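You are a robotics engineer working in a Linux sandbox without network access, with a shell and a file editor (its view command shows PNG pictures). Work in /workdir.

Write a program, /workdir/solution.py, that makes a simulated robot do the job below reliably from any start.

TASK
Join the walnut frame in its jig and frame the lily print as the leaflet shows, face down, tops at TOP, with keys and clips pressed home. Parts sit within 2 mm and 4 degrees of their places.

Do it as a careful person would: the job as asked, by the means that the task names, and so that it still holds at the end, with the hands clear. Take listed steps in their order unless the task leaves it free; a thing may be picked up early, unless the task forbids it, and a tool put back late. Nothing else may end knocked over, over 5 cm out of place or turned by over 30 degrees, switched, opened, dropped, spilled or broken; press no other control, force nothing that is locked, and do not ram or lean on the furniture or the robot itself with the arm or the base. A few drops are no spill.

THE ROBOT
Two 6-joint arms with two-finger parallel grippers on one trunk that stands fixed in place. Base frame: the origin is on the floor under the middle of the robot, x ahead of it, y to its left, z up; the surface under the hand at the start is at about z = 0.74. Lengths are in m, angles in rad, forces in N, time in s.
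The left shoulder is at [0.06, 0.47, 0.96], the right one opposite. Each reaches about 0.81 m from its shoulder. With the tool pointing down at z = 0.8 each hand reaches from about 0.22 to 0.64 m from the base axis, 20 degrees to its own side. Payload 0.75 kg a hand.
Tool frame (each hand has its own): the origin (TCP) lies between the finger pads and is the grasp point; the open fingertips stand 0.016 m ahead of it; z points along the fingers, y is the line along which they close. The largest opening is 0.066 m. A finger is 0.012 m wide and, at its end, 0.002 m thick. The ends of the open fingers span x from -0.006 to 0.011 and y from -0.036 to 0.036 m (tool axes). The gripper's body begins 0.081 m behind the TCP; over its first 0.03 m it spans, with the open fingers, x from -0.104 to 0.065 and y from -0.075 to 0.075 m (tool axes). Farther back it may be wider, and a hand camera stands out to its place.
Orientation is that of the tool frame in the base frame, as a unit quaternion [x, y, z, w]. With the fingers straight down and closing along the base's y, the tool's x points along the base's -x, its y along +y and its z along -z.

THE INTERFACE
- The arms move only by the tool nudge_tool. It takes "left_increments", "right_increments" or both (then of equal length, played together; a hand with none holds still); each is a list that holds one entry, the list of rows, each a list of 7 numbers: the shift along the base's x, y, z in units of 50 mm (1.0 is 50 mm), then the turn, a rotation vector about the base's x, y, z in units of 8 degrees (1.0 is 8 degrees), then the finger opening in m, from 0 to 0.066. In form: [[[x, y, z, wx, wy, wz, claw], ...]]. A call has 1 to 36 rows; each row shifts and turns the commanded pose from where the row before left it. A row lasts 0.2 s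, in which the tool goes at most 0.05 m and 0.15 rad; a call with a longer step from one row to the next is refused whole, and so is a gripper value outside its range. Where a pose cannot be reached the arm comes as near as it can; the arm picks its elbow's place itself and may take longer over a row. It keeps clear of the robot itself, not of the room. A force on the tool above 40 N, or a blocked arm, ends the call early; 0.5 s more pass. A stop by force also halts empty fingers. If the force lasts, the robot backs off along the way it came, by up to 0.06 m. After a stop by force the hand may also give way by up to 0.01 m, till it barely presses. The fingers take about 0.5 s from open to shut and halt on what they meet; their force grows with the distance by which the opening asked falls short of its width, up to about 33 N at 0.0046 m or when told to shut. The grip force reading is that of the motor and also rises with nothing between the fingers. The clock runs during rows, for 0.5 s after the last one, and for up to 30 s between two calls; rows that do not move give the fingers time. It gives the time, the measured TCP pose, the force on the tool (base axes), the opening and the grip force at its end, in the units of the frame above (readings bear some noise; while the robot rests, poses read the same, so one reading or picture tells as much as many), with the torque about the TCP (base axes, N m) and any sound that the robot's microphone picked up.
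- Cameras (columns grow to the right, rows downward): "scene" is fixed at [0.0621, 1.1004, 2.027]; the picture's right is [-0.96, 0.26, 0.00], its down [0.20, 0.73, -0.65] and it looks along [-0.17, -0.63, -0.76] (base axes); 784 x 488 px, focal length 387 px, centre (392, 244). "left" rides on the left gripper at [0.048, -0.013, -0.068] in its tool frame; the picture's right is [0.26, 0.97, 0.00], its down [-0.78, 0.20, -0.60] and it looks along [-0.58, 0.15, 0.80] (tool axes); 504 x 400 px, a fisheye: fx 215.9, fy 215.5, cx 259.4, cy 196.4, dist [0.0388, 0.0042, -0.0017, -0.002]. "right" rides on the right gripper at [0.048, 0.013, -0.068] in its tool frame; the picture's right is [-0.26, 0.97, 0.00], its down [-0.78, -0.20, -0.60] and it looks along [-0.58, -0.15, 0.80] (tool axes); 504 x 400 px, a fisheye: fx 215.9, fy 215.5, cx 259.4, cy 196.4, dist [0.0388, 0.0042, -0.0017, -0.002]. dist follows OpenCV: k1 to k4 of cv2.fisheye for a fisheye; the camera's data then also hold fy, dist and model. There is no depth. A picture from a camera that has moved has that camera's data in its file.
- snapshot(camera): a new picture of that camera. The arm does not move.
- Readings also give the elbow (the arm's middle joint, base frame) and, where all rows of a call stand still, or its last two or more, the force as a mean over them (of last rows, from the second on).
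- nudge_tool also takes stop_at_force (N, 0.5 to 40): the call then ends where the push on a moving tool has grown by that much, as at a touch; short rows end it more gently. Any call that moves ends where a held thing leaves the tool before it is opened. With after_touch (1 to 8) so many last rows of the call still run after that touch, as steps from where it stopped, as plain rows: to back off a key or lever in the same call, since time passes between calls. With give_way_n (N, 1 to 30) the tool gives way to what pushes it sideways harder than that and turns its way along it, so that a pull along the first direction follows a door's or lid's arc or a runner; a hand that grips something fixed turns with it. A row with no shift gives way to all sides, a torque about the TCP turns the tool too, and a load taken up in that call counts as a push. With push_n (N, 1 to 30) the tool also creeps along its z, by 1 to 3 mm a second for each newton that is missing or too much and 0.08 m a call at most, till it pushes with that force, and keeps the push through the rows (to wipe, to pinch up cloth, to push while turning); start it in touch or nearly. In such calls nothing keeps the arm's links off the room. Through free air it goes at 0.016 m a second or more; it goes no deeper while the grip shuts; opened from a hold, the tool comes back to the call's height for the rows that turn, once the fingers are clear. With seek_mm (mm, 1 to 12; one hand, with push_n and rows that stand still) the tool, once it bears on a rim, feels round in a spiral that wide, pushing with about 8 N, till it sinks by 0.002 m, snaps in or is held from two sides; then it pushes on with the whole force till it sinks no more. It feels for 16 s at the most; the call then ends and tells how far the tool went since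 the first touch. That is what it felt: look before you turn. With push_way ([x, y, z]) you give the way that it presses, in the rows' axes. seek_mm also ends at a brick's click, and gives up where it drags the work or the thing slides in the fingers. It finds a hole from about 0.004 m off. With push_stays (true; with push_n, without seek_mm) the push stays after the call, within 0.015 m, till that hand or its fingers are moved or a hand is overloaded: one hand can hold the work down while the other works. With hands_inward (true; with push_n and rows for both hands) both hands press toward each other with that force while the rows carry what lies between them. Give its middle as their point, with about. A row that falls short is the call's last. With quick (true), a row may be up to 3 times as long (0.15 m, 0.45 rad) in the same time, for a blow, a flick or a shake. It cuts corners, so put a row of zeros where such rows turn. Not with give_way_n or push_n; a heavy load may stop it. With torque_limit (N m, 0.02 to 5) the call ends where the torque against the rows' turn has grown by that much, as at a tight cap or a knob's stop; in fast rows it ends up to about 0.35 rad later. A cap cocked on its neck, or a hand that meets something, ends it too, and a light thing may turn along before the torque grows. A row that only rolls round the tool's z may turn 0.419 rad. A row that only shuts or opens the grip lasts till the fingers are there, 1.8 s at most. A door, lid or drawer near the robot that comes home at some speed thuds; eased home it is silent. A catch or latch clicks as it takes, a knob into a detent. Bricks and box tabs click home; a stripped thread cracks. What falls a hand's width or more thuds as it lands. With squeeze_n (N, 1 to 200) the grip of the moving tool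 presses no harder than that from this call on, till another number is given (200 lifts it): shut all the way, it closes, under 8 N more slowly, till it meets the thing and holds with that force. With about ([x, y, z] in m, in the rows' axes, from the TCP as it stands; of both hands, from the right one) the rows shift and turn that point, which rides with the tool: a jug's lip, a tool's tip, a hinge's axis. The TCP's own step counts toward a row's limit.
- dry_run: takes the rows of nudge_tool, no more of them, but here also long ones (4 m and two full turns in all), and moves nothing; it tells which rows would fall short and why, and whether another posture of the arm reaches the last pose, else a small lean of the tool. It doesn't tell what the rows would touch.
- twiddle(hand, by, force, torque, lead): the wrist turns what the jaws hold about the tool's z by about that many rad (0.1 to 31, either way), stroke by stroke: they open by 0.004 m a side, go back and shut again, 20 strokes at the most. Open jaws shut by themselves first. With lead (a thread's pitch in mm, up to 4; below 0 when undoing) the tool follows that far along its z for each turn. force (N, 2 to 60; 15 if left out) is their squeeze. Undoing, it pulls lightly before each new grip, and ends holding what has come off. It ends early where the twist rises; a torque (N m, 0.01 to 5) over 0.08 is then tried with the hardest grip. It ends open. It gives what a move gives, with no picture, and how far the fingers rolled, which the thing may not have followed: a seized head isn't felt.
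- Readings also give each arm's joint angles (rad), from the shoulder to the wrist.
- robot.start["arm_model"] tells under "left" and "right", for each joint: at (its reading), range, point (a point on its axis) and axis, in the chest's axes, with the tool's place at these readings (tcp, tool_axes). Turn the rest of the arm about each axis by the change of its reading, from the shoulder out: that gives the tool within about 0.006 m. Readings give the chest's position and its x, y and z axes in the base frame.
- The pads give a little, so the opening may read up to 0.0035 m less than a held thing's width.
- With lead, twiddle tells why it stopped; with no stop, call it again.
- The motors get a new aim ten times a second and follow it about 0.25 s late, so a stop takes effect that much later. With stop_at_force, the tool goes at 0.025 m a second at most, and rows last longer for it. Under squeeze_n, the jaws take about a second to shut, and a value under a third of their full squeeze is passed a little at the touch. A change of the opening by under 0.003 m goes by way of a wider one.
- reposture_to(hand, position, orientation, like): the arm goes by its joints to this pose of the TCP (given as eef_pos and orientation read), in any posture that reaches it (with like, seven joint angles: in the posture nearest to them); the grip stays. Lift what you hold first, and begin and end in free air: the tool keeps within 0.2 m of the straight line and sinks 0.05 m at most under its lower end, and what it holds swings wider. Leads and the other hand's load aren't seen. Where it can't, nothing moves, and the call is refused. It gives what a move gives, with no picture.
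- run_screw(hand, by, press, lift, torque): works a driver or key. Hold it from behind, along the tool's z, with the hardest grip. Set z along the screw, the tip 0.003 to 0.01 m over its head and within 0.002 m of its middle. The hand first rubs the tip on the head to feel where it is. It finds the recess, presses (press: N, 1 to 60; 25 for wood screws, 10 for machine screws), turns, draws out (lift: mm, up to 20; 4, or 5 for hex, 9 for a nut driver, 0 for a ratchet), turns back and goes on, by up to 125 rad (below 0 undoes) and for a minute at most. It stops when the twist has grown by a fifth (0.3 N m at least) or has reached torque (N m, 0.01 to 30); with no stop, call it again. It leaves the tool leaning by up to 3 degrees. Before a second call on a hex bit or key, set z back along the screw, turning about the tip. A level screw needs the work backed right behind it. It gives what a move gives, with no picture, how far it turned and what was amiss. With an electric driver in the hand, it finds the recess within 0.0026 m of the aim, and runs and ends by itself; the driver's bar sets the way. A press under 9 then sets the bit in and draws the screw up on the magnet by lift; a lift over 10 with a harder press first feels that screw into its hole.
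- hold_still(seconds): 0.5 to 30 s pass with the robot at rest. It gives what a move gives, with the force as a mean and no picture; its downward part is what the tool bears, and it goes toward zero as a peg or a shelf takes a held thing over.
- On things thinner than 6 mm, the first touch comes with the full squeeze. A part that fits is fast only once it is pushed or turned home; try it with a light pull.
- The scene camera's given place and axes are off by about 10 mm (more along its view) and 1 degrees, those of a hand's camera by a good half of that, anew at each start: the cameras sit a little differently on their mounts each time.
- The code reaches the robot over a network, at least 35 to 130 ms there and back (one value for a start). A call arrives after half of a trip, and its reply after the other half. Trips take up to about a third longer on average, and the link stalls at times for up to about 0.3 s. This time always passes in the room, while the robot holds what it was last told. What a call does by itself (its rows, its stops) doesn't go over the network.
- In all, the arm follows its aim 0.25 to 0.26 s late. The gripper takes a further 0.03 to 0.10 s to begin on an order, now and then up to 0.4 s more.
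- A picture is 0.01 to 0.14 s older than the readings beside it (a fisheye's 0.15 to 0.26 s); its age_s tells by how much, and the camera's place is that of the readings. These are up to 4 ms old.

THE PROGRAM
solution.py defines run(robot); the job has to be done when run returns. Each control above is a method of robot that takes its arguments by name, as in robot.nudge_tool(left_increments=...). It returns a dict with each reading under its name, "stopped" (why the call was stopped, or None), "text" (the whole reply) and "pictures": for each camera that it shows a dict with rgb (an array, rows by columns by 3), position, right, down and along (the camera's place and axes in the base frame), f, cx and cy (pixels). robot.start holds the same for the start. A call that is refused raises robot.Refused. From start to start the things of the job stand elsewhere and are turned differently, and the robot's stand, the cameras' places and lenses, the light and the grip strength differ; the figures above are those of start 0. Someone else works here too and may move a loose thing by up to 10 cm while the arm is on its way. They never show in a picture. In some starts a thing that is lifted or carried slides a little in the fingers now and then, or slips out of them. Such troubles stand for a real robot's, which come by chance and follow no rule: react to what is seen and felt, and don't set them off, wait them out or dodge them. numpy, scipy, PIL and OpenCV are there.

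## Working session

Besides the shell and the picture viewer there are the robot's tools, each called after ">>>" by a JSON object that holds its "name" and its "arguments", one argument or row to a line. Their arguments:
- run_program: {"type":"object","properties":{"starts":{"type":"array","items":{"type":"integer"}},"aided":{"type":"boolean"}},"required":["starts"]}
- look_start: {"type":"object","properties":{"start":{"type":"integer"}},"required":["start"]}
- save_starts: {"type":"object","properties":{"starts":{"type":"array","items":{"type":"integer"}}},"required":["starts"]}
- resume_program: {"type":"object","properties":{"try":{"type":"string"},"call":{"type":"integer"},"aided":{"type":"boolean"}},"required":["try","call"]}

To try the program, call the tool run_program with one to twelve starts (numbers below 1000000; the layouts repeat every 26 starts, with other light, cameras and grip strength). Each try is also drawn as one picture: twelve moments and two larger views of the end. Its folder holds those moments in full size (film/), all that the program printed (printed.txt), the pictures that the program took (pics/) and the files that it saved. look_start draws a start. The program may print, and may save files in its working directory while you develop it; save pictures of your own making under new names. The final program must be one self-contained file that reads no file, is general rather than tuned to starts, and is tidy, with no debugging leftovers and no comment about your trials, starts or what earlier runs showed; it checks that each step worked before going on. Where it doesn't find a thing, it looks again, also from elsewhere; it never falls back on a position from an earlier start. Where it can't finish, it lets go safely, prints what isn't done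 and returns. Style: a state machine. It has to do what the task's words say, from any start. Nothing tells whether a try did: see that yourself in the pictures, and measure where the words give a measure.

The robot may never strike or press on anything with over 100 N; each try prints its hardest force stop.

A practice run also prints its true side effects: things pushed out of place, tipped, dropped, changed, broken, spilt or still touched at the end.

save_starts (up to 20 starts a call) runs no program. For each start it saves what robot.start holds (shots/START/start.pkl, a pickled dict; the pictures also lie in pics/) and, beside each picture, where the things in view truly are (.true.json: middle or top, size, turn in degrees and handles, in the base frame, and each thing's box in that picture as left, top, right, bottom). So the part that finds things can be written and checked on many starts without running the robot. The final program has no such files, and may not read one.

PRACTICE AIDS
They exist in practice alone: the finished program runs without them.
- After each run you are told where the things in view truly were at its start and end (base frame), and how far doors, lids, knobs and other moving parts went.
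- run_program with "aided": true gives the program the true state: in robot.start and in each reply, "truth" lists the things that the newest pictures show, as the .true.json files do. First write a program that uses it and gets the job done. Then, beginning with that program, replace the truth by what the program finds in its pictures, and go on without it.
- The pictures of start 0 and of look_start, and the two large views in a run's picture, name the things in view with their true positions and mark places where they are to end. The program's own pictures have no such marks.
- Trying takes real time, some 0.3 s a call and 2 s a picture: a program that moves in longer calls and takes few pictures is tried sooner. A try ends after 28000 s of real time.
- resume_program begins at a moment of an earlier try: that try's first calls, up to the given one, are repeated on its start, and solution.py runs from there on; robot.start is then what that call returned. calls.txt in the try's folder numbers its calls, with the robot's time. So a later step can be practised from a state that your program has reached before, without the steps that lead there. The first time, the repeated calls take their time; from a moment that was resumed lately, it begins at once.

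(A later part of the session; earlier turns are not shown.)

View /workdir/v/a.png

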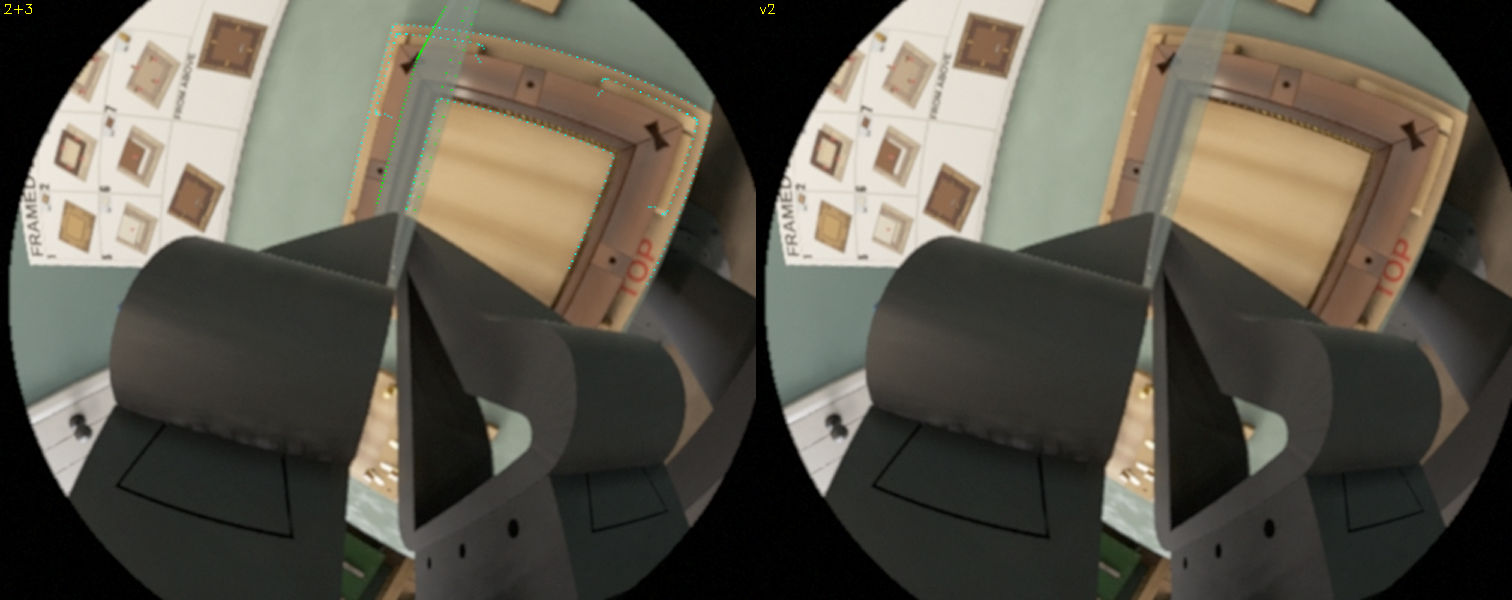

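```bash
cd /workdir && ls && wc -l src/*.py exp/*.py && cat mk.sh && cat src/a_kin.py src/b_shape.py
```

```text
__pycache__
cal.pkl
cal2.pkl
cal3.pkl
clipposes.pkl
ed.py
exp
fitfing.py
keyposes.pkl
lay.py
lay2.py
lay3.py
mk.sh
mounts.pkl
off.py
pics
runs
sf.py
shapefit.py
sheet.py
shots
solution.py
src
start0
t1.py
t10.py
t11.py
t12.py
t13.py
t14.py
t15.py
t16.py
t17.py
t18.py
t19.py
t2.py
t20.py
t21.py
t22.py
t23.py
t24.py
t25.py
t26.py
t27.py
t28.py
t29.py
t3.py
t30.py
t31.py
t32.py
t33.py
t34.py
t35.py
t36.py
t37.py
t4.py
t5.py
t6.py
t7.py
t8.py
t9.py
tools.py
v
   163 src/a_kin.py
   200 src/b_shape.py
   328 src/c_vision.py
   241 src/d_arm.py
   165 src/e_plan.py
   186 src/f_find.py
   248 src/g_bench.py
   244 src/h_job.py
    37 exp/dev.py
    87 exp/devlog.py
    36 exp/e1.py
    16 exp/e10.py
    24 exp/e11.py
    33 exp/e2.py
    26 exp/e3.py
    47 exp/e4.py
    19 exp/e5.py
    46 exp/e6.py
    51 exp/e7.py
    27 exp/e8.py
     8 exp/e9.py
   137 exp/old_kin.py
    76 exp/old_shape.py
     1 exp/todo.py
  2446 total
#!/bin/bash
cd /workdir; cat src/*.py exp/devlog.py "$@" > solution.py; python3 -m py_compile solution.py
from collections import Counter, namedtuple
from functools import cached_property
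from itertools import product

import cv2
import numpy as np
from scipy.linalg import block_diag
from scipy.spatial import ConvexHull
from scipy.spatial.transform import Rotation

HANDS = ("left", "right")
X, Y, Z = np.eye(3)


# ---------------------------------------------------------------- geometry

def unit(v):
    v = np.asarray(v, float)
    return v / np.maximum(np.linalg.norm(v, axis=-1, keepdims=True), 1e-12)


def norm(v):
    return float(np.linalg.norm(v))


def rot(vector):
    return cv2.Rodrigues(np.asarray(vector, float))[0]


def rotvec(matrix):
    return Rotation.from_matrix(matrix[:3, :3]).as_rotvec()


def turn(axis, degrees):
    return rot(unit(axis) * np.radians(degrees))


def pose(position=(0, 0, 0), rotation=None):
    T = np.eye(4)
    T[:3, 3] = position
    if rotation is not None:
        T[:3, :3] = rotation
    return T


def inv(T):
    return pose(-T[:3, :3].T @ T[:3, 3], T[:3, :3].T)


def apply(T, points):
    return np.asarray(points, float) @ T[:3, :3].T + T[:3, 3]


def shifted(T, by):
    return pose(T[:3, 3] + np.asarray(by, float), T[:3, :3])


def nudged(T, by):
    """The pose shifted by by[:3] and turned about its own origin by by[3:]."""
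    return pose(T[:3, 3] + by[:3], rot(by[3:]) @ T[:3, :3])


def difference(A, B):
    """The nudge that takes B to A."""
    return np.r_[A[:3, 3] - B[:3, 3], rotvec(A[:3, :3] @ B[:3, :3].T)]


def heading(T):
    return np.degrees(np.arctan2(T[1, 0], T[0, 0]))


def flat(x, y, z, degrees=0.0):
    return pose((x, y, z), turn(Z, degrees))


def levelled(T, height):
    return flat(*T[:2, 3], height, heading(T))


def angle(a, b):
    return float(np.degrees(np.arccos(np.clip(unit(a) @ unit(b), -1, 1))))


def turned_about(T, point, rotation):
    return pose(point + rotation @ (T[:3, 3] - point), rotation @ T[:3, :3])


def between(A, B, t):
    return pose(A[:3, 3] + t * (B[:3, 3] - A[:3, 3]),
                rot(t * rotvec(B[:3, :3] @ A[:3, :3].T)) @ A[:3, :3])


def gap(A, B):
    """Distance (m) and angle (degrees) between two poses."""
    return norm(A[:3, 3] - B[:3, 3]), np.degrees(norm(rotvec(A[:3, :3] @ B[:3, :3].T)))


def tool_axes(along, closing):
    """Tool orientation with the fingers along one direction, closing along another."""
    z = unit(along)
    y = unit(np.asarray(closing, float) - z * np.dot(z, closing))
    return np.column_stack([np.cross(y, z), y, z])


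# -------------------------------------------------------------- kinematics

class Kinematics:
    """Closed-form model of one arm: waist, shoulder, elbow and a spherical wrist."""

    UPPER, FORE, TOOL, KINK = 0.30585, 0.300, 0.1998, 0.19595

    def __init__(self, hand, start):
        model = start["arm_model"][hand]
        self.side = 1.0 if hand == "right" else -1.0
        self.shoulder = np.round(np.array(start["chest position"]) + model["point"][1], 3)
        self.limits = np.delete(np.array(model["range"]), 2, axis=0)

    def frames(self, q):
        """Tool pose, and a point on and the direction of each joint's axis."""
        s = self.side
        waist = rot(Z * q[0] * s)
        elbow = self.shoulder + waist @ rot(Y * (q[1] + self.KINK)) @ Z * self.UPPER
        fore = waist @ rot(Y * (q[1] + q[2]))
        wrist = elbow + fore[:, 2] * self.FORE
        rolled = fore @ rot(Z * q[3] * s)
        bent = rolled @ rot(Y * q[4])
        tool = pose(wrist + bent[:, 2] * self.TOOL, bent @ rot(Z * q[5] * s))
        points = np.array([self.shoulder, self.shoulder, elbow, wrist, wrist, wrist])
        axes = np.array([Z * s, waist[:, 1], waist[:, 1], fore[:, 2] * s, rolled[:, 1], bent[:, 2] * s])
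        return tool, points, axes

    def forward(self, q):
        return self.frames(q)[0]

    def jacobian(self, q):
        tool, points, axes = self.frames(q)
        return np.vstack([np.cross(axes, tool[:3, 3] - points).T, axes.T])

    def loads(self, q):
        """Torque of the links' weight about each joint."""
        tool, points, axes = self.frames(q)
        torques = np.zeros(6)
        for weight, centre, joints in ((7.7, 0.34 * points[1] + 0.66 * points[2], 2),
                                       (7.2, 0.38 * points[2] + 0.62 * points[3], 3),
                                       (7.4, 0.5 * points[3] + 0.5 * tool[:3, 3], 5)):
            lever = centre - points[:joints]
            torques[:joints] += weight * (axes[:joints, 1] * lever[:, 0] - axes[:joints, 0] * lever[:, 1])
        return torques

    def inverse(self, T):
        """Joint angles for a tool pose, elbow up; None where it is out of reach."""
        d = T[:3, 3] - T[:3, 2] * self.TOOL - self.shoulder
        cosine = (d @ d - self.UPPER ** 2 - self.FORE ** 2) / (2 * self.UPPER * self.FORE)
        if abs(cosine) > 1:
            return None
        bend = np.arccos(cosine)
        azimuth = np.arctan2(d[1], d[0])
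        lean = np.arctan2(np.hypot(d[0], d[1]), d[2])
        lean -= np.arctan2(self.FORE * np.sin(bend), self.UPPER + self.FORE * cosine)
        W = (rot(Z * azimuth) @ rot(Y * (lean + bend))).T @ T[:3, :3]
        return np.array([azimuth * self.side, lean - self.KINK, bend + self.KINK,
                         np.arctan2(W[1, 2], W[0, 2]) * self.side, np.arccos(np.clip(W[2, 2], -1, 1)),
                         np.arctan2(W[2, 1], -W[2, 0]) * self.side])


# ------------------------------------------------------------------ shapes

MM = 1e-3


class Shape:
    """A rigid body made of convex solids (corners in mm), with points along its edges."""

    def __init__(self, solids, step, floor=None, tint=None):
        self.tint = tint
        self.corners = [np.array(solid, float) * MM for solid in solids]
        self.vertices = np.vstack(self.corners)
        self.low, self.high = self.vertices.min(axis=0), self.vertices.max(axis=0)
        self.middle, self.radius = (self.low + self.high) / 2, norm(self.high - self.low) / 2
        hulls = [ConvexHull(corners) for corners in self.corners]
        planes = [np.unique(np.round(hull.equations, 7) + 0.0, axis=0) for hull in hulls]
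        self.stack = np.stack([np.resize(p, (max(map(len, planes)), 4)) for p in planes])
        points, tangents, faces, self.wires = [], [], [], []
        for hull in hulls:
            first = len(points)
            for i, triangle in enumerate(hull.simplices):
                for k, j in enumerate(hull.neighbors[i]):
                    normals = hull.equations[[i, j], :3]
                    if j < i or normals[0] @ normals[1] > 0.9999:
                        continue
                    a, b = hull.points[np.delete(triangle, k)]
                    count = int(round(norm(b - a) / (step * MM)))
                    points += [a + (b - a) * (n + 0.5) / count for n in range(count)]
                    tangents += [unit(b - a)] * count
                    faces += [normals] * count
            self.wires.append(np.vstack([hull.points] + points[first:]))
        points, tangents, faces = np.array(points), np.array(tangents), np.array(faces)
        across = np.cross(tangents, faces[:, 0])
        filled = np.mean([self.depth(points + 0.1 * MM * (np.cos(t) * faces[:, 0] + np.sin(t) * across)) > 0
                          for t in (np.arange(36) + 0.37) * np.pi / 18], axis=0)
        keep = filled < 0.45
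        skin = np.vstack([self.vertices, points[keep]])
        self.skin = skin[np.unique(np.round(skin / (max(step, 2) * MM)), axis=0, return_index=True)[1]]
        if floor is not None:
            # Where a body stands on something, its shadow blurs the edge.
            keep &= points[:, 2] > floor * MM
        self.points, self.tangents, self.faces = points[keep], tangents[keep], faces[keep]
        self.blunt = filled[keep] > 0.34

    def with_hole(self, x, y, z, radius, count=24):
        """Adds the rim of a round hole in an upper face to the edges."""
        out = np.c_[arc(0, 0, 1, np.arange(count) * 360 / count), np.zeros(count)]
        self.points = np.vstack([self.points, ((x, y, z) + radius * out) * MM])
        self.tangents = np.vstack([self.tangents, np.cross(Z, out)])
        self.faces = np.vstack([self.faces, np.stack([np.tile(Z, (count, 1)), -out], axis=1)])
        self.blunt = np.r_[self.blunt, np.zeros(count, bool)]
        return self

    @cached_property
    def surface(self):
        """Points a millimetre apart just under the surface of a small body."""
        grid = np.stack(np.meshgrid(*[np.linspace(a + 0.5 * MM, b - 0.5 * MM, round((b - a) / (1.1 * MM)))
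                                      for a, b in zip(self.low, self.high)]), axis=-1).reshape(-1, 3)
        depth = self.depth(grid)
        return grid[(depth > 0.1 * MM) & (depth < 1.3 * MM)]

    def depth(self, points):
        """How deep points lie in the body; outside, about minus their distance."""
        return -(self.stack[..., :3] @ points.T + self.stack[..., 3:]).max(axis=1).min(axis=0)

    def distance(self, points, limit):
        """About how far the nearest of the points is from the body, up to a limit."""
        near = points[((points > self.low - limit) & (points < self.high + limit)).all(axis=1)]
        return min(limit, -self.depth(near).max()) if len(near) else limit

    def hides(self, eye, points, margin=-0.05 * MM):
        """Which of the points the body (grown by margin) hides from the eye."""
        height = (self.stack[..., :3] @ eye + self.stack[..., 3] - margin)[..., None]
        slope = self.stack[..., :3] @ (points - eye).T
        t = -height / np.where(np.abs(slope) < 1e-12, 1e-12, slope)
        enter = np.where(slope <= -1e-12, t, 0).max(axis=1, initial=0)
        leave = np.where(slope > -1e-12, t, 1).min(axis=1, initial=1)
        return (enter < leave).any(axis=0)

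    def edges_seen(self, eye):
        """Indices of the edge points in view, and which of them lie on an outline."""
        facing = np.einsum("nfk,nk->nf", self.faces, unit(eye - self.points))
        outline = facing.min(axis=1) < 0
        index = np.flatnonzero((facing.max(axis=1) > 0) & (outline | ~self.blunt))
        index = index[~self.hides(eye, self.points[index])]
        return index, outline[index]


def prism(outline, bottom, top):
    return [(x, y, z) for x, y in outline for z in (bottom, top)]


def block(x0, x1, y0, y1, z0, z1, chamfer=0.0):
    corners = prism([(x0, y0), (x1, y0), (x1, y1), (x0, y1)], z0, z1 - chamfer)
    if chamfer:
        corners += [(x, y, z1) for x in (x0 + chamfer, x1 - chamfer) for y in (y0 + chamfer, y1 - chamfer)]
    return corners


def arc(x, y, radius, degrees):
    return [(x + radius * np.cos(a), y + radius * np.sin(a)) for a in np.radians(degrees)]


def jig_solids():
    """Base, middle platform and the four corner fences; TOP is on the -x side."""
    solids = [block(-135, 135, -135, 135, 0, 16, 1), block(-70.5, 70.5, -70.5, 70.5, 16, 23.3, 0.5)]
    for quarter in range(4):
        for fence in (block(109, 121, -121, -46.5, 16, 30, 2.6), block(109, 121, 46.5, 121, 16, 30, 2.6)):
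            solids.append(np.array(fence) @ turn(Z, 90 * quarter).T)
    return solids


def rail_solids():
    """A rail along x, back up, lip toward +y, with a half dovetail in each mitre."""
    along, inward = np.array([-1, 1]) / 2 ** 0.5, np.array([-1, -1]) / 2 ** 0.5
    waist = [np.array([91.5, -1]) + s * 3.2 * along for s in (-1, 1)]
    tail = [np.array([91.5, -1]) + s * 6.4 * along + 9.2 * inward for s in (-1, 1)]
    outer, wall, lip = (107.5, -17), (80.5, 10), (73.5, 17)
    mirror = np.array([-1, 1])
    solids = [prism([outer, wall, wall * mirror, outer * mirror], 0, 8),
              prism([wall, lip, lip * mirror, wall * mirror], 0, 15),
              block(-tail[1][0], tail[1][0], -17, 10, 8, 24)]
    for side in (1, mirror):
        for outline in ([(tail[1][0], -17), (tail[0][0], -17), tail[0], tail[1]],
                        [(tail[0][0], -17), outer, waist[0], tail[0]],
                        [tail[1], waist[1], wall, (tail[1][0], 10)]):
            solids.append(prism(np.array(outline) * side, 8, 24))
    return solids


def key_solids():
    """A bow tie along x, about its middle, with a lead-in at its foot."""
    return [prism([(0, 3), (0, -3), (s * 9, 6), (s * 9, -6)], -5, 8)
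            + [(0, 2.1, -8), (0, -2.1, -8), (s * 8.2, 5, -8), (s * 8.2, -5, -8)] for s in (1, -1)]


def clip_solids():
    """Plate with its tongue toward +x, grip block and pin, about the pin's root."""
    quarter, ring = np.linspace(0, 90, 4), np.arange(0, 360, 45)
    half = arc(-3.5, 2.3, 3.4, quarter + 90) + arc(20, 1.2, 3.8, quarter)
    return [prism(half + [(x, -y) for x, y in half], 0, 2.1), block(-5.7, 7.4, -3.7, 3.7, 2.1, 11.1),
            prism(arc(0, 0, 2.5, ring), -4.6, 0) + [(x, y, -7) for x, y in arc(0, 0, 1.3, ring)]]


SLOTS = (2, 65, 129.5)


def board_solids():
    """The sheet board with its clip holder and the ribs of its three slots."""
    ribs = [block(slot + side - 4, slot + side + 4, -60, 60, 11, 33, 0.5) for slot in SLOTS for side in (-6, 6)]
    return [block(-155, 155, -110, 110, 0, 11, 0.5), block(-88.3, -45.4, -95, 95, 11, 19.5, 0.5)] + ribs


def sheet(thickness):
    """A sheet lying face down, its top toward -x."""
    return Shape([block(-79.5, 79.5, -79.5, 79.5, -thickness / 2, thickness / 2)], 3)


def finger_solids(side):
    """One finger of the shut gripper, in the tool frame."""
    blade = block(-1.3, 8.5, -0.2, 1.8, 16.3, 16.45) + [(-29, 7, -60), (-29, 20, -60), (23.5, 7, -60),
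                                                       (20.5, 29, -45), (23.5, 29, -60)]
    root = [(-29, 7, -55), (23, 6, -38), (23, 27, -38), (33, 6, -48), (33, 32, -48), (33, 6, -66), (33, 33, -66),
            (-29, 6, -90), (-29, 33, -90)]
    return [np.array(solid) * (1, side, 1) for solid in (blade, root)]


JIG = Shape(jig_solids(), 6, floor=1)
RAIL = Shape(rail_solids(), 2, floor=1, tint="walnut").with_hole(0, -3.5, 24, 2.65)
KEY = Shape(key_solids(), 1.2, tint="red")
CLIP = Shape(clip_solids(), 1.2, tint="brass")
SOCKETS = {KEY: Shape([[(0, 3.1, 8), (0, -3.1, 8), (s * 9.2, 6.2, 8), (s * 9.2, -6.2, 8), (0, 0, 7)] for s in (1, -1)],
                      1, floor=7.999, tint="dark"),
           CLIP: Shape([[(x, y, 0) for x, y in arc(0, 0, 2.65, range(0, 360, 15))] + [(0, 0, -1)]],
                       0.6, floor=-0.001, tint="dark")}
BOARD = Shape(board_solids(), 6, floor=1)
TRAY = Shape([block(-130, 130, -120, 120, 0, 11, 0.5)], 6, floor=1)
SHEETS = PANE, PRINT, BACK = sheet(2), sheet(3), sheet(3.5)
FINGERS = {side: Shape(finger_solids(side), 4) for side in (1, -1)}
PALM = Shape([block(-22, 22, -77, 77, -120, -80), block(-106, -22, -27, 27, -145, -96),
              block(22, 67, -32, 32, -105, -68), block(-35, 35, -35, 35, -235, -120)], 10)
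TIP = np.array([3.6, 0, 16.45]) * MM
WIDE_OPEN = 0.066
TABLE = 0.74


class Body:
    """A thing on the bench, or in a hand if its pose is given in the tool frame."""

    def __init__(self, shape, at):
        self.shape, self.pose = shape, at

    def __iter__(self):
        return iter((self.shape, self.pose))

    @property
    def middle(self):
        return apply(self.pose, self.shape.middle)
```

```bash
cd /workdir && cat src/c_vision.py
```

```text
# ------------------------------------------------------------------ vision

class Lens:
    """A hand camera's fisheye."""

    def __init__(self, picture):
        self.focal = np.array([picture["f"], picture["fy"]])
        self.centre = np.array([picture["cx"], picture["cy"]])
        self.terms = np.r_[np.array(picture["dist"])[::-1], 1.0]
        rows, columns = picture["rgb"].shape[:2]
        self.grid = np.stack(np.meshgrid(np.arange(columns), np.arange(rows)), axis=-1)
        self.field = (np.linalg.norm(self.grid - self.centre, axis=-1) < 0.48 * columns).astype(np.float32)
        self.field[:3] = self.field[-3:] = self.field[:, :3] = self.field[:, -3:] = 0

    def project(self, points):
        radius = np.hypot(points[..., 0], points[..., 1]) + 1e-12
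        theta = np.arctan2(radius, points[..., 2])
        bent = theta * np.polyval(self.terms, np.minimum(theta, 1.45) ** 2)
        return points[..., :2] * (bent / radius)[..., None] * self.focal + self.centre

    def rays(self, pixels):
        plane = (np.asarray(pixels, float) - self.centre) / self.focal
        theta = bent = np.linalg.norm(plane, axis=-1, keepdims=True) + 1e-12
        for _ in range(5):
            theta = bent / np.polyval(self.terms, theta ** 2)
        return np.concatenate([plane * np.sin(theta) / bent, np.cos(theta)], axis=-1)


def sample(image, pixels, smooth=cv2.INTER_LINEAR):
    """The image's values at fractional pixels; zero outside it."""
    shape = pixels.shape[:-1] + image.shape[2:]
    if not pixels.size:
        return np.zeros(shape, np.float32)
    grid = pixels.reshape(len(pixels), -1, 2).astype(np.float32)
    return cv2.remap(image, grid, None, smooth).reshape(shape)


def blur(image, sigma):
    return cv2.GaussianBlur(image.astype(np.float32), (0, 0), sigma)


def grown(mask, pixels):
    return cv2.dilate(mask.astype(np.uint8), cv2.getStructuringElement(cv2.MORPH_ELLIPSE, (2 * pixels + 1,) * 2)) > 0


def find_edges(image, pixels, normals, reach, favour=None):
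    """Offset along each normal to the best edge within reach, and its strength (0 for none)."""
    steps = np.arange(-reach - 1, reach + 1.01, 0.5)
    line = pixels[:, None] + steps[:, None] * normals[:, None]
    beside = (normals[:, ::-1] * (1, -1))[:, None]
    profile = sum(sample(image, line + side * beside, cv2.INTER_CUBIC) for side in (-1, 0, 1)) / 3
    change = profile[:, 2:] - profile[:, :-2]
    strength = np.linalg.norm(change, axis=2) / 3 ** 0.5
    inner = strength[:, 1:-1]
    merit = inner * (inner > strength[:, :-2]) * (inner >= strength[:, 2:]) * np.exp(-(steps[2:-2] / reach) ** 2)
    if favour is not None:
        merit = merit * favour(line[:, 2:-2], change[:, 1:-1])
    rows, best = np.arange(len(pixels)), merit.argmax(axis=1)
    before, peak, after = (strength[rows, best + k] for k in range(3))
    offset = steps[best + 2] + np.clip(0.25 * (before - after) / np.minimum(before - 2 * peak + after, -1e-6), -1, 1)
    return offset, np.where((merit[rows, best] > 0) & (peak > 2), peak, 0)


class View:
    """One picture of a hand camera, with the arm's posture at that moment."""

    def __init__(self, rgb, arm):
        self.rgb, self.arm, self.lens = rgb, arm, arm.lens
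        self.joints, self.width = arm.joints, arm.width
        self.image = blur(255 * (rgb / np.float32(255)) ** 0.75, 0.7)
        self.logs = np.log(blur(rgb, 0.7) + 4)
        self.locate()

    def locate(self):
        """Takes the camera's pose, and what the fingers cover, from the arm's calibration."""
        self.tool, self.tints = self.arm.tool_at(self.joints), {}
        self.camera = self.tool @ self.arm.mount
        self.fingers = [(FINGERS[side], self.tool @ pose(Y * side * self.width / 2)) for side in (1, -1)]
        self.clear = self.lens.field * ~grown(self.cover(self.fingers), 2)

    def pixels(self, points):
        return self.lens.project(apply(inv(self.camera), points))

    def rays(self, pixels):
        return self.lens.rays(pixels) @ self.camera[:3, :3].T

    def on_level(self, pixels, height):
        rays = self.rays(pixels)
        return self.camera[:3, 3] + rays * (height - self.camera[2, 3]) / np.minimum(rays[..., 2:], -1e-3)

    def sees(self, points, hiders=()):
        seen = sample(self.lens.field, self.pixels(points)) > 0.99
        for other, at in [*self.fingers, *hiders]:
            seen[seen] = ~other.hides(apply(inv(at), self.camera[:3, 3]), apply(inv(at), points[seen]), 0.8 * MM)
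        return seen

    def cover(self, bodies):
        """The pixels that the (shape, pose) pairs cover."""
        mask = np.zeros(self.rgb.shape[:2], np.uint8)
        for shape, T in bodies:
            for wire in shape.wires:
                outline = cv2.convexHull(np.round(self.pixels(apply(T, wire)) * 16).astype(np.int32))
                cv2.fillConvexPoly(mask, outline, 1, shift=4)
        return mask > 0

    def colour(self, shape, T):
        shown = self.cover([(shape, T)]) & (self.clear > 0)
        return np.median(self.logs[shown], axis=0) if shown.any() else self.arm.cast

    def set_cast(self, cast):
        self.arm.cast, self.tints = np.float32(cast), {}

    def tint(self, name):
        """How much each pixel looks like the named material, from 0 to 1."""
        if name not in self.tints:
            logs = self.logs - self.arm.cast
            self.tints[name] = TINTS[name](logs[..., 0] - logs[..., 1], logs[..., 1] - logs[..., 2], logs[..., 0])
        return self.tints[name]

    def edge_points(self, shape, T, hiders=()):
        """The shape's edge points in view: indices, pixels, outward normals and outline flags."""
        index, outline = shape.edges_seen(apply(inv(T), self.camera[:3, 3]))
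        points = apply(T, shape.points[index])
        seen = self.sees(points, hiders)
        index, outline, points = index[seen], outline[seen], points[seen]
        pixels = self.pixels(points)
        normals = unit(self.pixels(points + 1e-4 * shape.tangents[index] @ T[:3, :3].T) - pixels)[:, ::-1] * (1, -1)
        outward = self.pixels(points + 1e-4 * shape.faces[index].sum(axis=1) @ T[:3, :3].T) - pixels
        return index, pixels, normals * np.where((outward * normals).sum(axis=1) < 0, -1, 1)[:, None], outline

    def slopes(self, points, normals):
        """Pixels gained along each normal per metre of the point's shift along x, y and z."""
        pixels = self.pixels(points)
        return np.stack([((self.pixels(points + 1e-5 * axis) - pixels) * normals).sum(axis=1) / 1e-5
                         for axis in (X, Y, Z)], axis=1)


def ramp(values, none, full):
    return np.clip((values - none) / (full - none), 0, 1).astype(np.float32)


# From log(R / G), log(G / B) and log(R), each taken relative to the jig's pale wood.
TINTS = {
    "wood": lambda red, yellow, light: ramp(red, -0.17, -0.08),
    "bench": lambda red, yellow, light: ramp(red, -0.08, -0.17) * ramp(light, -1.3, -0.9),
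    "walnut": lambda red, yellow, light: (ramp(red - 0.7 * yellow - 0.05 * light, 0.07, 0.15) * ramp(red, -0.12, -0.02)
                                          * ramp(red - yellow, 0.55, 0.4) * ramp(light, -2.2, -1.7)),
    "dark": lambda red, yellow, light: ramp(light, -0.5, -2.5),
    "red": lambda red, yellow, light: ramp(red - 0.8 * yellow, 0.3, 0.48) * ramp(light, -2.2, -1.7),
    "brass": lambda red, yellow, light: (ramp(yellow - 1.3 * red, 0.1, 0.3) * ramp(yellow, 0, 0.15)
                                         * ramp(red, -0.25, -0.15) * ramp(light, -2.0, -1.4)),
}


class Fit:
    """A shape's pose, refined on the edges in some views.

    spread holds how far the pose may stray from the guess along and about the axes of a frame;
    slack is how far the cameras may be off from one another."""

    def __init__(self, shape, guess, views, spread, reaches, hiders=(), tint=None, axes=None, slack=0.7 * MM,
                 stress=None):
        self.pose = guess
        axes = np.kron(np.eye(2), np.eye(3) if axes is None else axes[:3, :3])
        prior = np.eye(6 + 3 * len(views)) / (slack if len(views) > 1 else 1e-7) ** 2
        prior[:6, :6] = axes @ np.diag(1 / np.square(spread)) @ axes.T
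        drifts = np.zeros((len(views), 3))
        for reach in reaches:
            parts = [self.measure(shape, view, drift, reach, hiders, tint, stress) for view, drift in zip(views, drifts)]
            offsets, weights = (np.concatenate([part[k] for part in parts]) for k in (1, 2))
            J = np.hstack([np.vstack([part[0] for part in parts]), block_diag(*[part[0][:, :3] for part in parts])])
            strayed = np.r_[difference(self.pose, guess), drifts.ravel()]
            step = np.zeros(len(prior))
            for scale in (0.7, 0.4, 0.3):
                weighted = J.T * 2 * weights / (1 + ((offsets - J @ step) / (scale * reach)) ** 2)
                step = np.linalg.solve(weighted @ J + prior, weighted @ offsets - prior @ strayed)
            self.pose, drifts = nudged(self.pose, step[:6]), drifts + step[6:].reshape(-1, 3)
        self.covariance = np.linalg.inv(weighted @ J + prior)[:6, :6]
        self.count = len(offsets)
        self.support = float(np.sum(np.minimum(2 * weights, 1) * np.exp(-((offsets - J @ step) / 0.7) ** 2)))
        self.score = self.support / (self.count + 5)

    def measure(self, shape, view, drift, reach, hiders, tint, stress):
        T = shifted(self.pose, drift)
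        index, pixels, normals, outline = view.edge_points(shape, T, hiders)

        def tinted(line, _):
            inside, outside = (sample(view.tint(tint), line + side * normals[:, None]) for side in (-1.5, 1.5))
            return 0.05 + 0.25 * inside + np.maximum(inside - outside, 0) * outline[:, None]

        offsets, strength = find_edges(view.image, pixels, normals, reach, tinted if tint else None)
        points = apply(T, shape.points[index])
        slopes = view.slopes(points, normals)
        weights = np.minimum(strength / 8, 1) * (1 if stress is None else stress(points))
        return np.hstack([slopes, np.cross(points - T[:3, 3], slopes)]), offsets, weights


def spread(across, up, tilt, spin):
    """Standard deviations for a fit: across and along z in mm, about the other axes and about z in degrees."""
    return np.r_[across * MM, across * MM, up * MM, np.radians([tilt, tilt, spin])]


class Chart:
    """A grid on a level plane, onto which views are laid."""

    def __init__(self, middle, half, cell):
        self.cell = cell
        steps = np.arange(-round(half / cell), round(half / cell) + 1) * cell
        self.points = np.stack(np.meshgrid(steps, steps, [0.0], indexing="ij"), axis=-1)[:, :, 0] + middle

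    def lay(self, views, tint):
        """From -1 where the views agree that a cell lacks the tint, to 1 where they agree that it has it."""
        total, weight = 0, 0.2
        for view in views:
            pixels = view.pixels(self.points)
            seen = sample(view.clear, pixels)
            total, weight = total + (2 * sample(view.tint(tint), pixels) - 1) * seen, weight + seen
        return total / weight

    def under(self, bodies):
        """The cells that lie within the bodies' bounds."""
        covered = np.zeros(self.points.shape[:2], bool)
        for shape, T in bodies:
            local = apply(inv(T), self.points)[..., :2]
            covered |= ((local > shape.low[:2]) & (local < shape.high[:2])).all(axis=-1)
        return covered

    def search(self, values, pattern, half, headings, count, apart):
        """The best places for a pattern, a function of its own x and y, as (merit, pose)."""
        steps = np.arange(-round(half / self.cell), round(half / self.cell) + 1) * self.cell
        x, y = np.meshgrid(steps, steps, indexing="ij")
        merits = np.array([cv2.filter2D(values.astype(np.float32), -1,
                                        pattern(x * np.cos(a) + y * np.sin(a), y * np.cos(a) - x * np.sin(a)),
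                                        borderType=cv2.BORDER_CONSTANT) for a in np.radians(headings)])
        best, found = merits.max(axis=0), []
        for _ in range(count):
            cell = np.unravel_index(best.argmax(), best.shape)
            T = flat(*self.points[cell], headings[merits[:, cell[0], cell[1]].argmax()])
            found.append((float(best[cell]), T))
            best[(np.abs(apply(inv(T), self.points)[..., :2]) < apart).all(axis=-1)] = -np.inf
        return found


def rim_pattern(length, width, inner, outer):
    """Favours a band inside a rectangle's edge over a band around it."""
    def pattern(x, y):
        out = np.maximum(np.abs(x) - length / 2, np.abs(y) - width / 2)
        inside, around = (out <= 0) & (out > -inner), (out > 0) & (out < outer)
        return inside / inside.sum() - around / around.sum()
    return pattern


def align_slab(view, shape, guess):
    """Draws a wooden slab's outline onto the border between wood and bench."""
    corners = shape.corners[0]
    half, top = corners.max(axis=0)[:2], corners[:, 2].max()
    side = np.linspace(-1, 1, 25)
    ring = np.vstack([np.c_[side, side * 0 + s][:, ::order] for s in (-1, 1) for order in (1, -1)])
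    wood = (2 * view.tint("wood") - 1) * view.clear
    scale, eye = np.r_[[0.01] * 3, [0.05] * 3], view.camera[:3, 3]

    def placed(x):
        return shifted(turned_about(guess, eye, rot(x[3:] * scale[3:])), x[:3] * scale[:3])

    x = np.zeros(6)
    for sigma, band in ((6, 0.011), (3, 0.006), (1.5, 0.003)):
        soft = blur(wood, sigma)
        rings = np.array([np.c_[ring * (half + out), np.full(len(ring), z)]
                          for out, z in ((-band, top), (band, top), (band, 0))])

        def misses(x):
            inside, above, below = sample(soft, view.pixels(apply(placed(x), rings)))
            return np.r_[np.sqrt(2.2 - inside + np.minimum(above, below)), 0.8 * x]

        for _ in range(8):
            here = misses(x)
            J = np.stack([(misses(x + step) - misses(x - step)) / (0.08 * sigma) for step in 0.04 * sigma * np.eye(6)], 1)
            step = -np.linalg.solve(J.T @ J, J.T @ here)
            x = min((x + share * step for share in (0, 0.15, 0.4, 1)), key=lambda x: norm(misses(x)))
    return placed(x)


FINGER_EDGES = np.array([[(-1.25, -0.18, 16.45), (-27.32, 7.05, -55)],
                         [(-1.25, -0.18, 16.45), (8.45, -0.18, 16.45)],
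                         [(8.45, 1.82, 16.45), (18.54, 24.61, -35)]]) * MM


def fit_mount(views, stated):
    """The camera's true pose on the gripper, from the fingers' outlines, with its information matrix."""
    lens = views[0].lens
    counts = (22, 7, 22)
    along = np.vstack([np.linspace(a, b, n + 2)[1:-1] for (a, b), n in zip(FINGER_EDGES, counts)])
    tangents = np.repeat(unit(FINGER_EDGES[:, 1] - FINGER_EDGES[:, 0]), counts, axis=0)
    core = np.c_[np.full(len(along), TIP[0]), np.zeros(len(along)), np.minimum(along[:, 2], 0)]

    def both(mount, points, width):
        points = points + Y * width / 2
        return lens.project(apply(inv(mount), np.vstack([points, points * (1, -1, 1)])))

    def outline(mount, width):
        pixels = both(mount, along, width)
        normals = unit(both(mount, along + 1e-4 * tangents, width) - pixels)[:, ::-1] * (1, -1)
        return pixels, normals * np.sign(((pixels - both(mount, core, width)) * normals).sum(axis=1))[:, None]

    light = blur(np.mean([np.log(view.rgb.max(axis=2) + 10.0) for view in views
                          if abs(view.width - views[0].width) < MM], axis=0), 1.5)

    def contrast(mount):
        pixels, normals = outline(mount, views[0].width)
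        return np.clip(sample(light, pixels + 3 * normals) - sample(light, pixels - 3 * normals), -0.5, 0.5).sum()

    steps = np.arange(-14, 14.1, 2) * MM
    mount = max((shifted(stated, by) for by in list(product(steps, repeat=3))[::2]), key=contrast)
    prior = np.diag(1 / spread(5, 5, 0.4, 0.4) ** 2)
    for reach in (7, 5, 4, 3, 2, 1.5, 1.5):
        information, pull = prior.copy(), -prior @ difference(mount, stated)
        for view in views:
            pixels, normals = outline(mount, view.width)
            offsets, strength = find_edges(view.image, pixels, normals, reach, lambda _, change: change.sum(axis=2) > 0)
            J = np.stack([((both(nudged(mount, step), along, view.width) - pixels) * normals).sum(axis=1) / 1e-6
                          for step in 1e-6 * np.eye(6)], axis=1)
            usable = (strength > 5) & (sample(lens.field, pixels) > 0.99)
            weighted = J.T * usable * 4 / len(views) / (1 + (offsets / (0.3 * reach)) ** 2)
            information, pull = information + weighted @ J, pull + weighted @ offsets
        mount = nudged(mount, np.linalg.solve(information, pull))
    return mount, information
```

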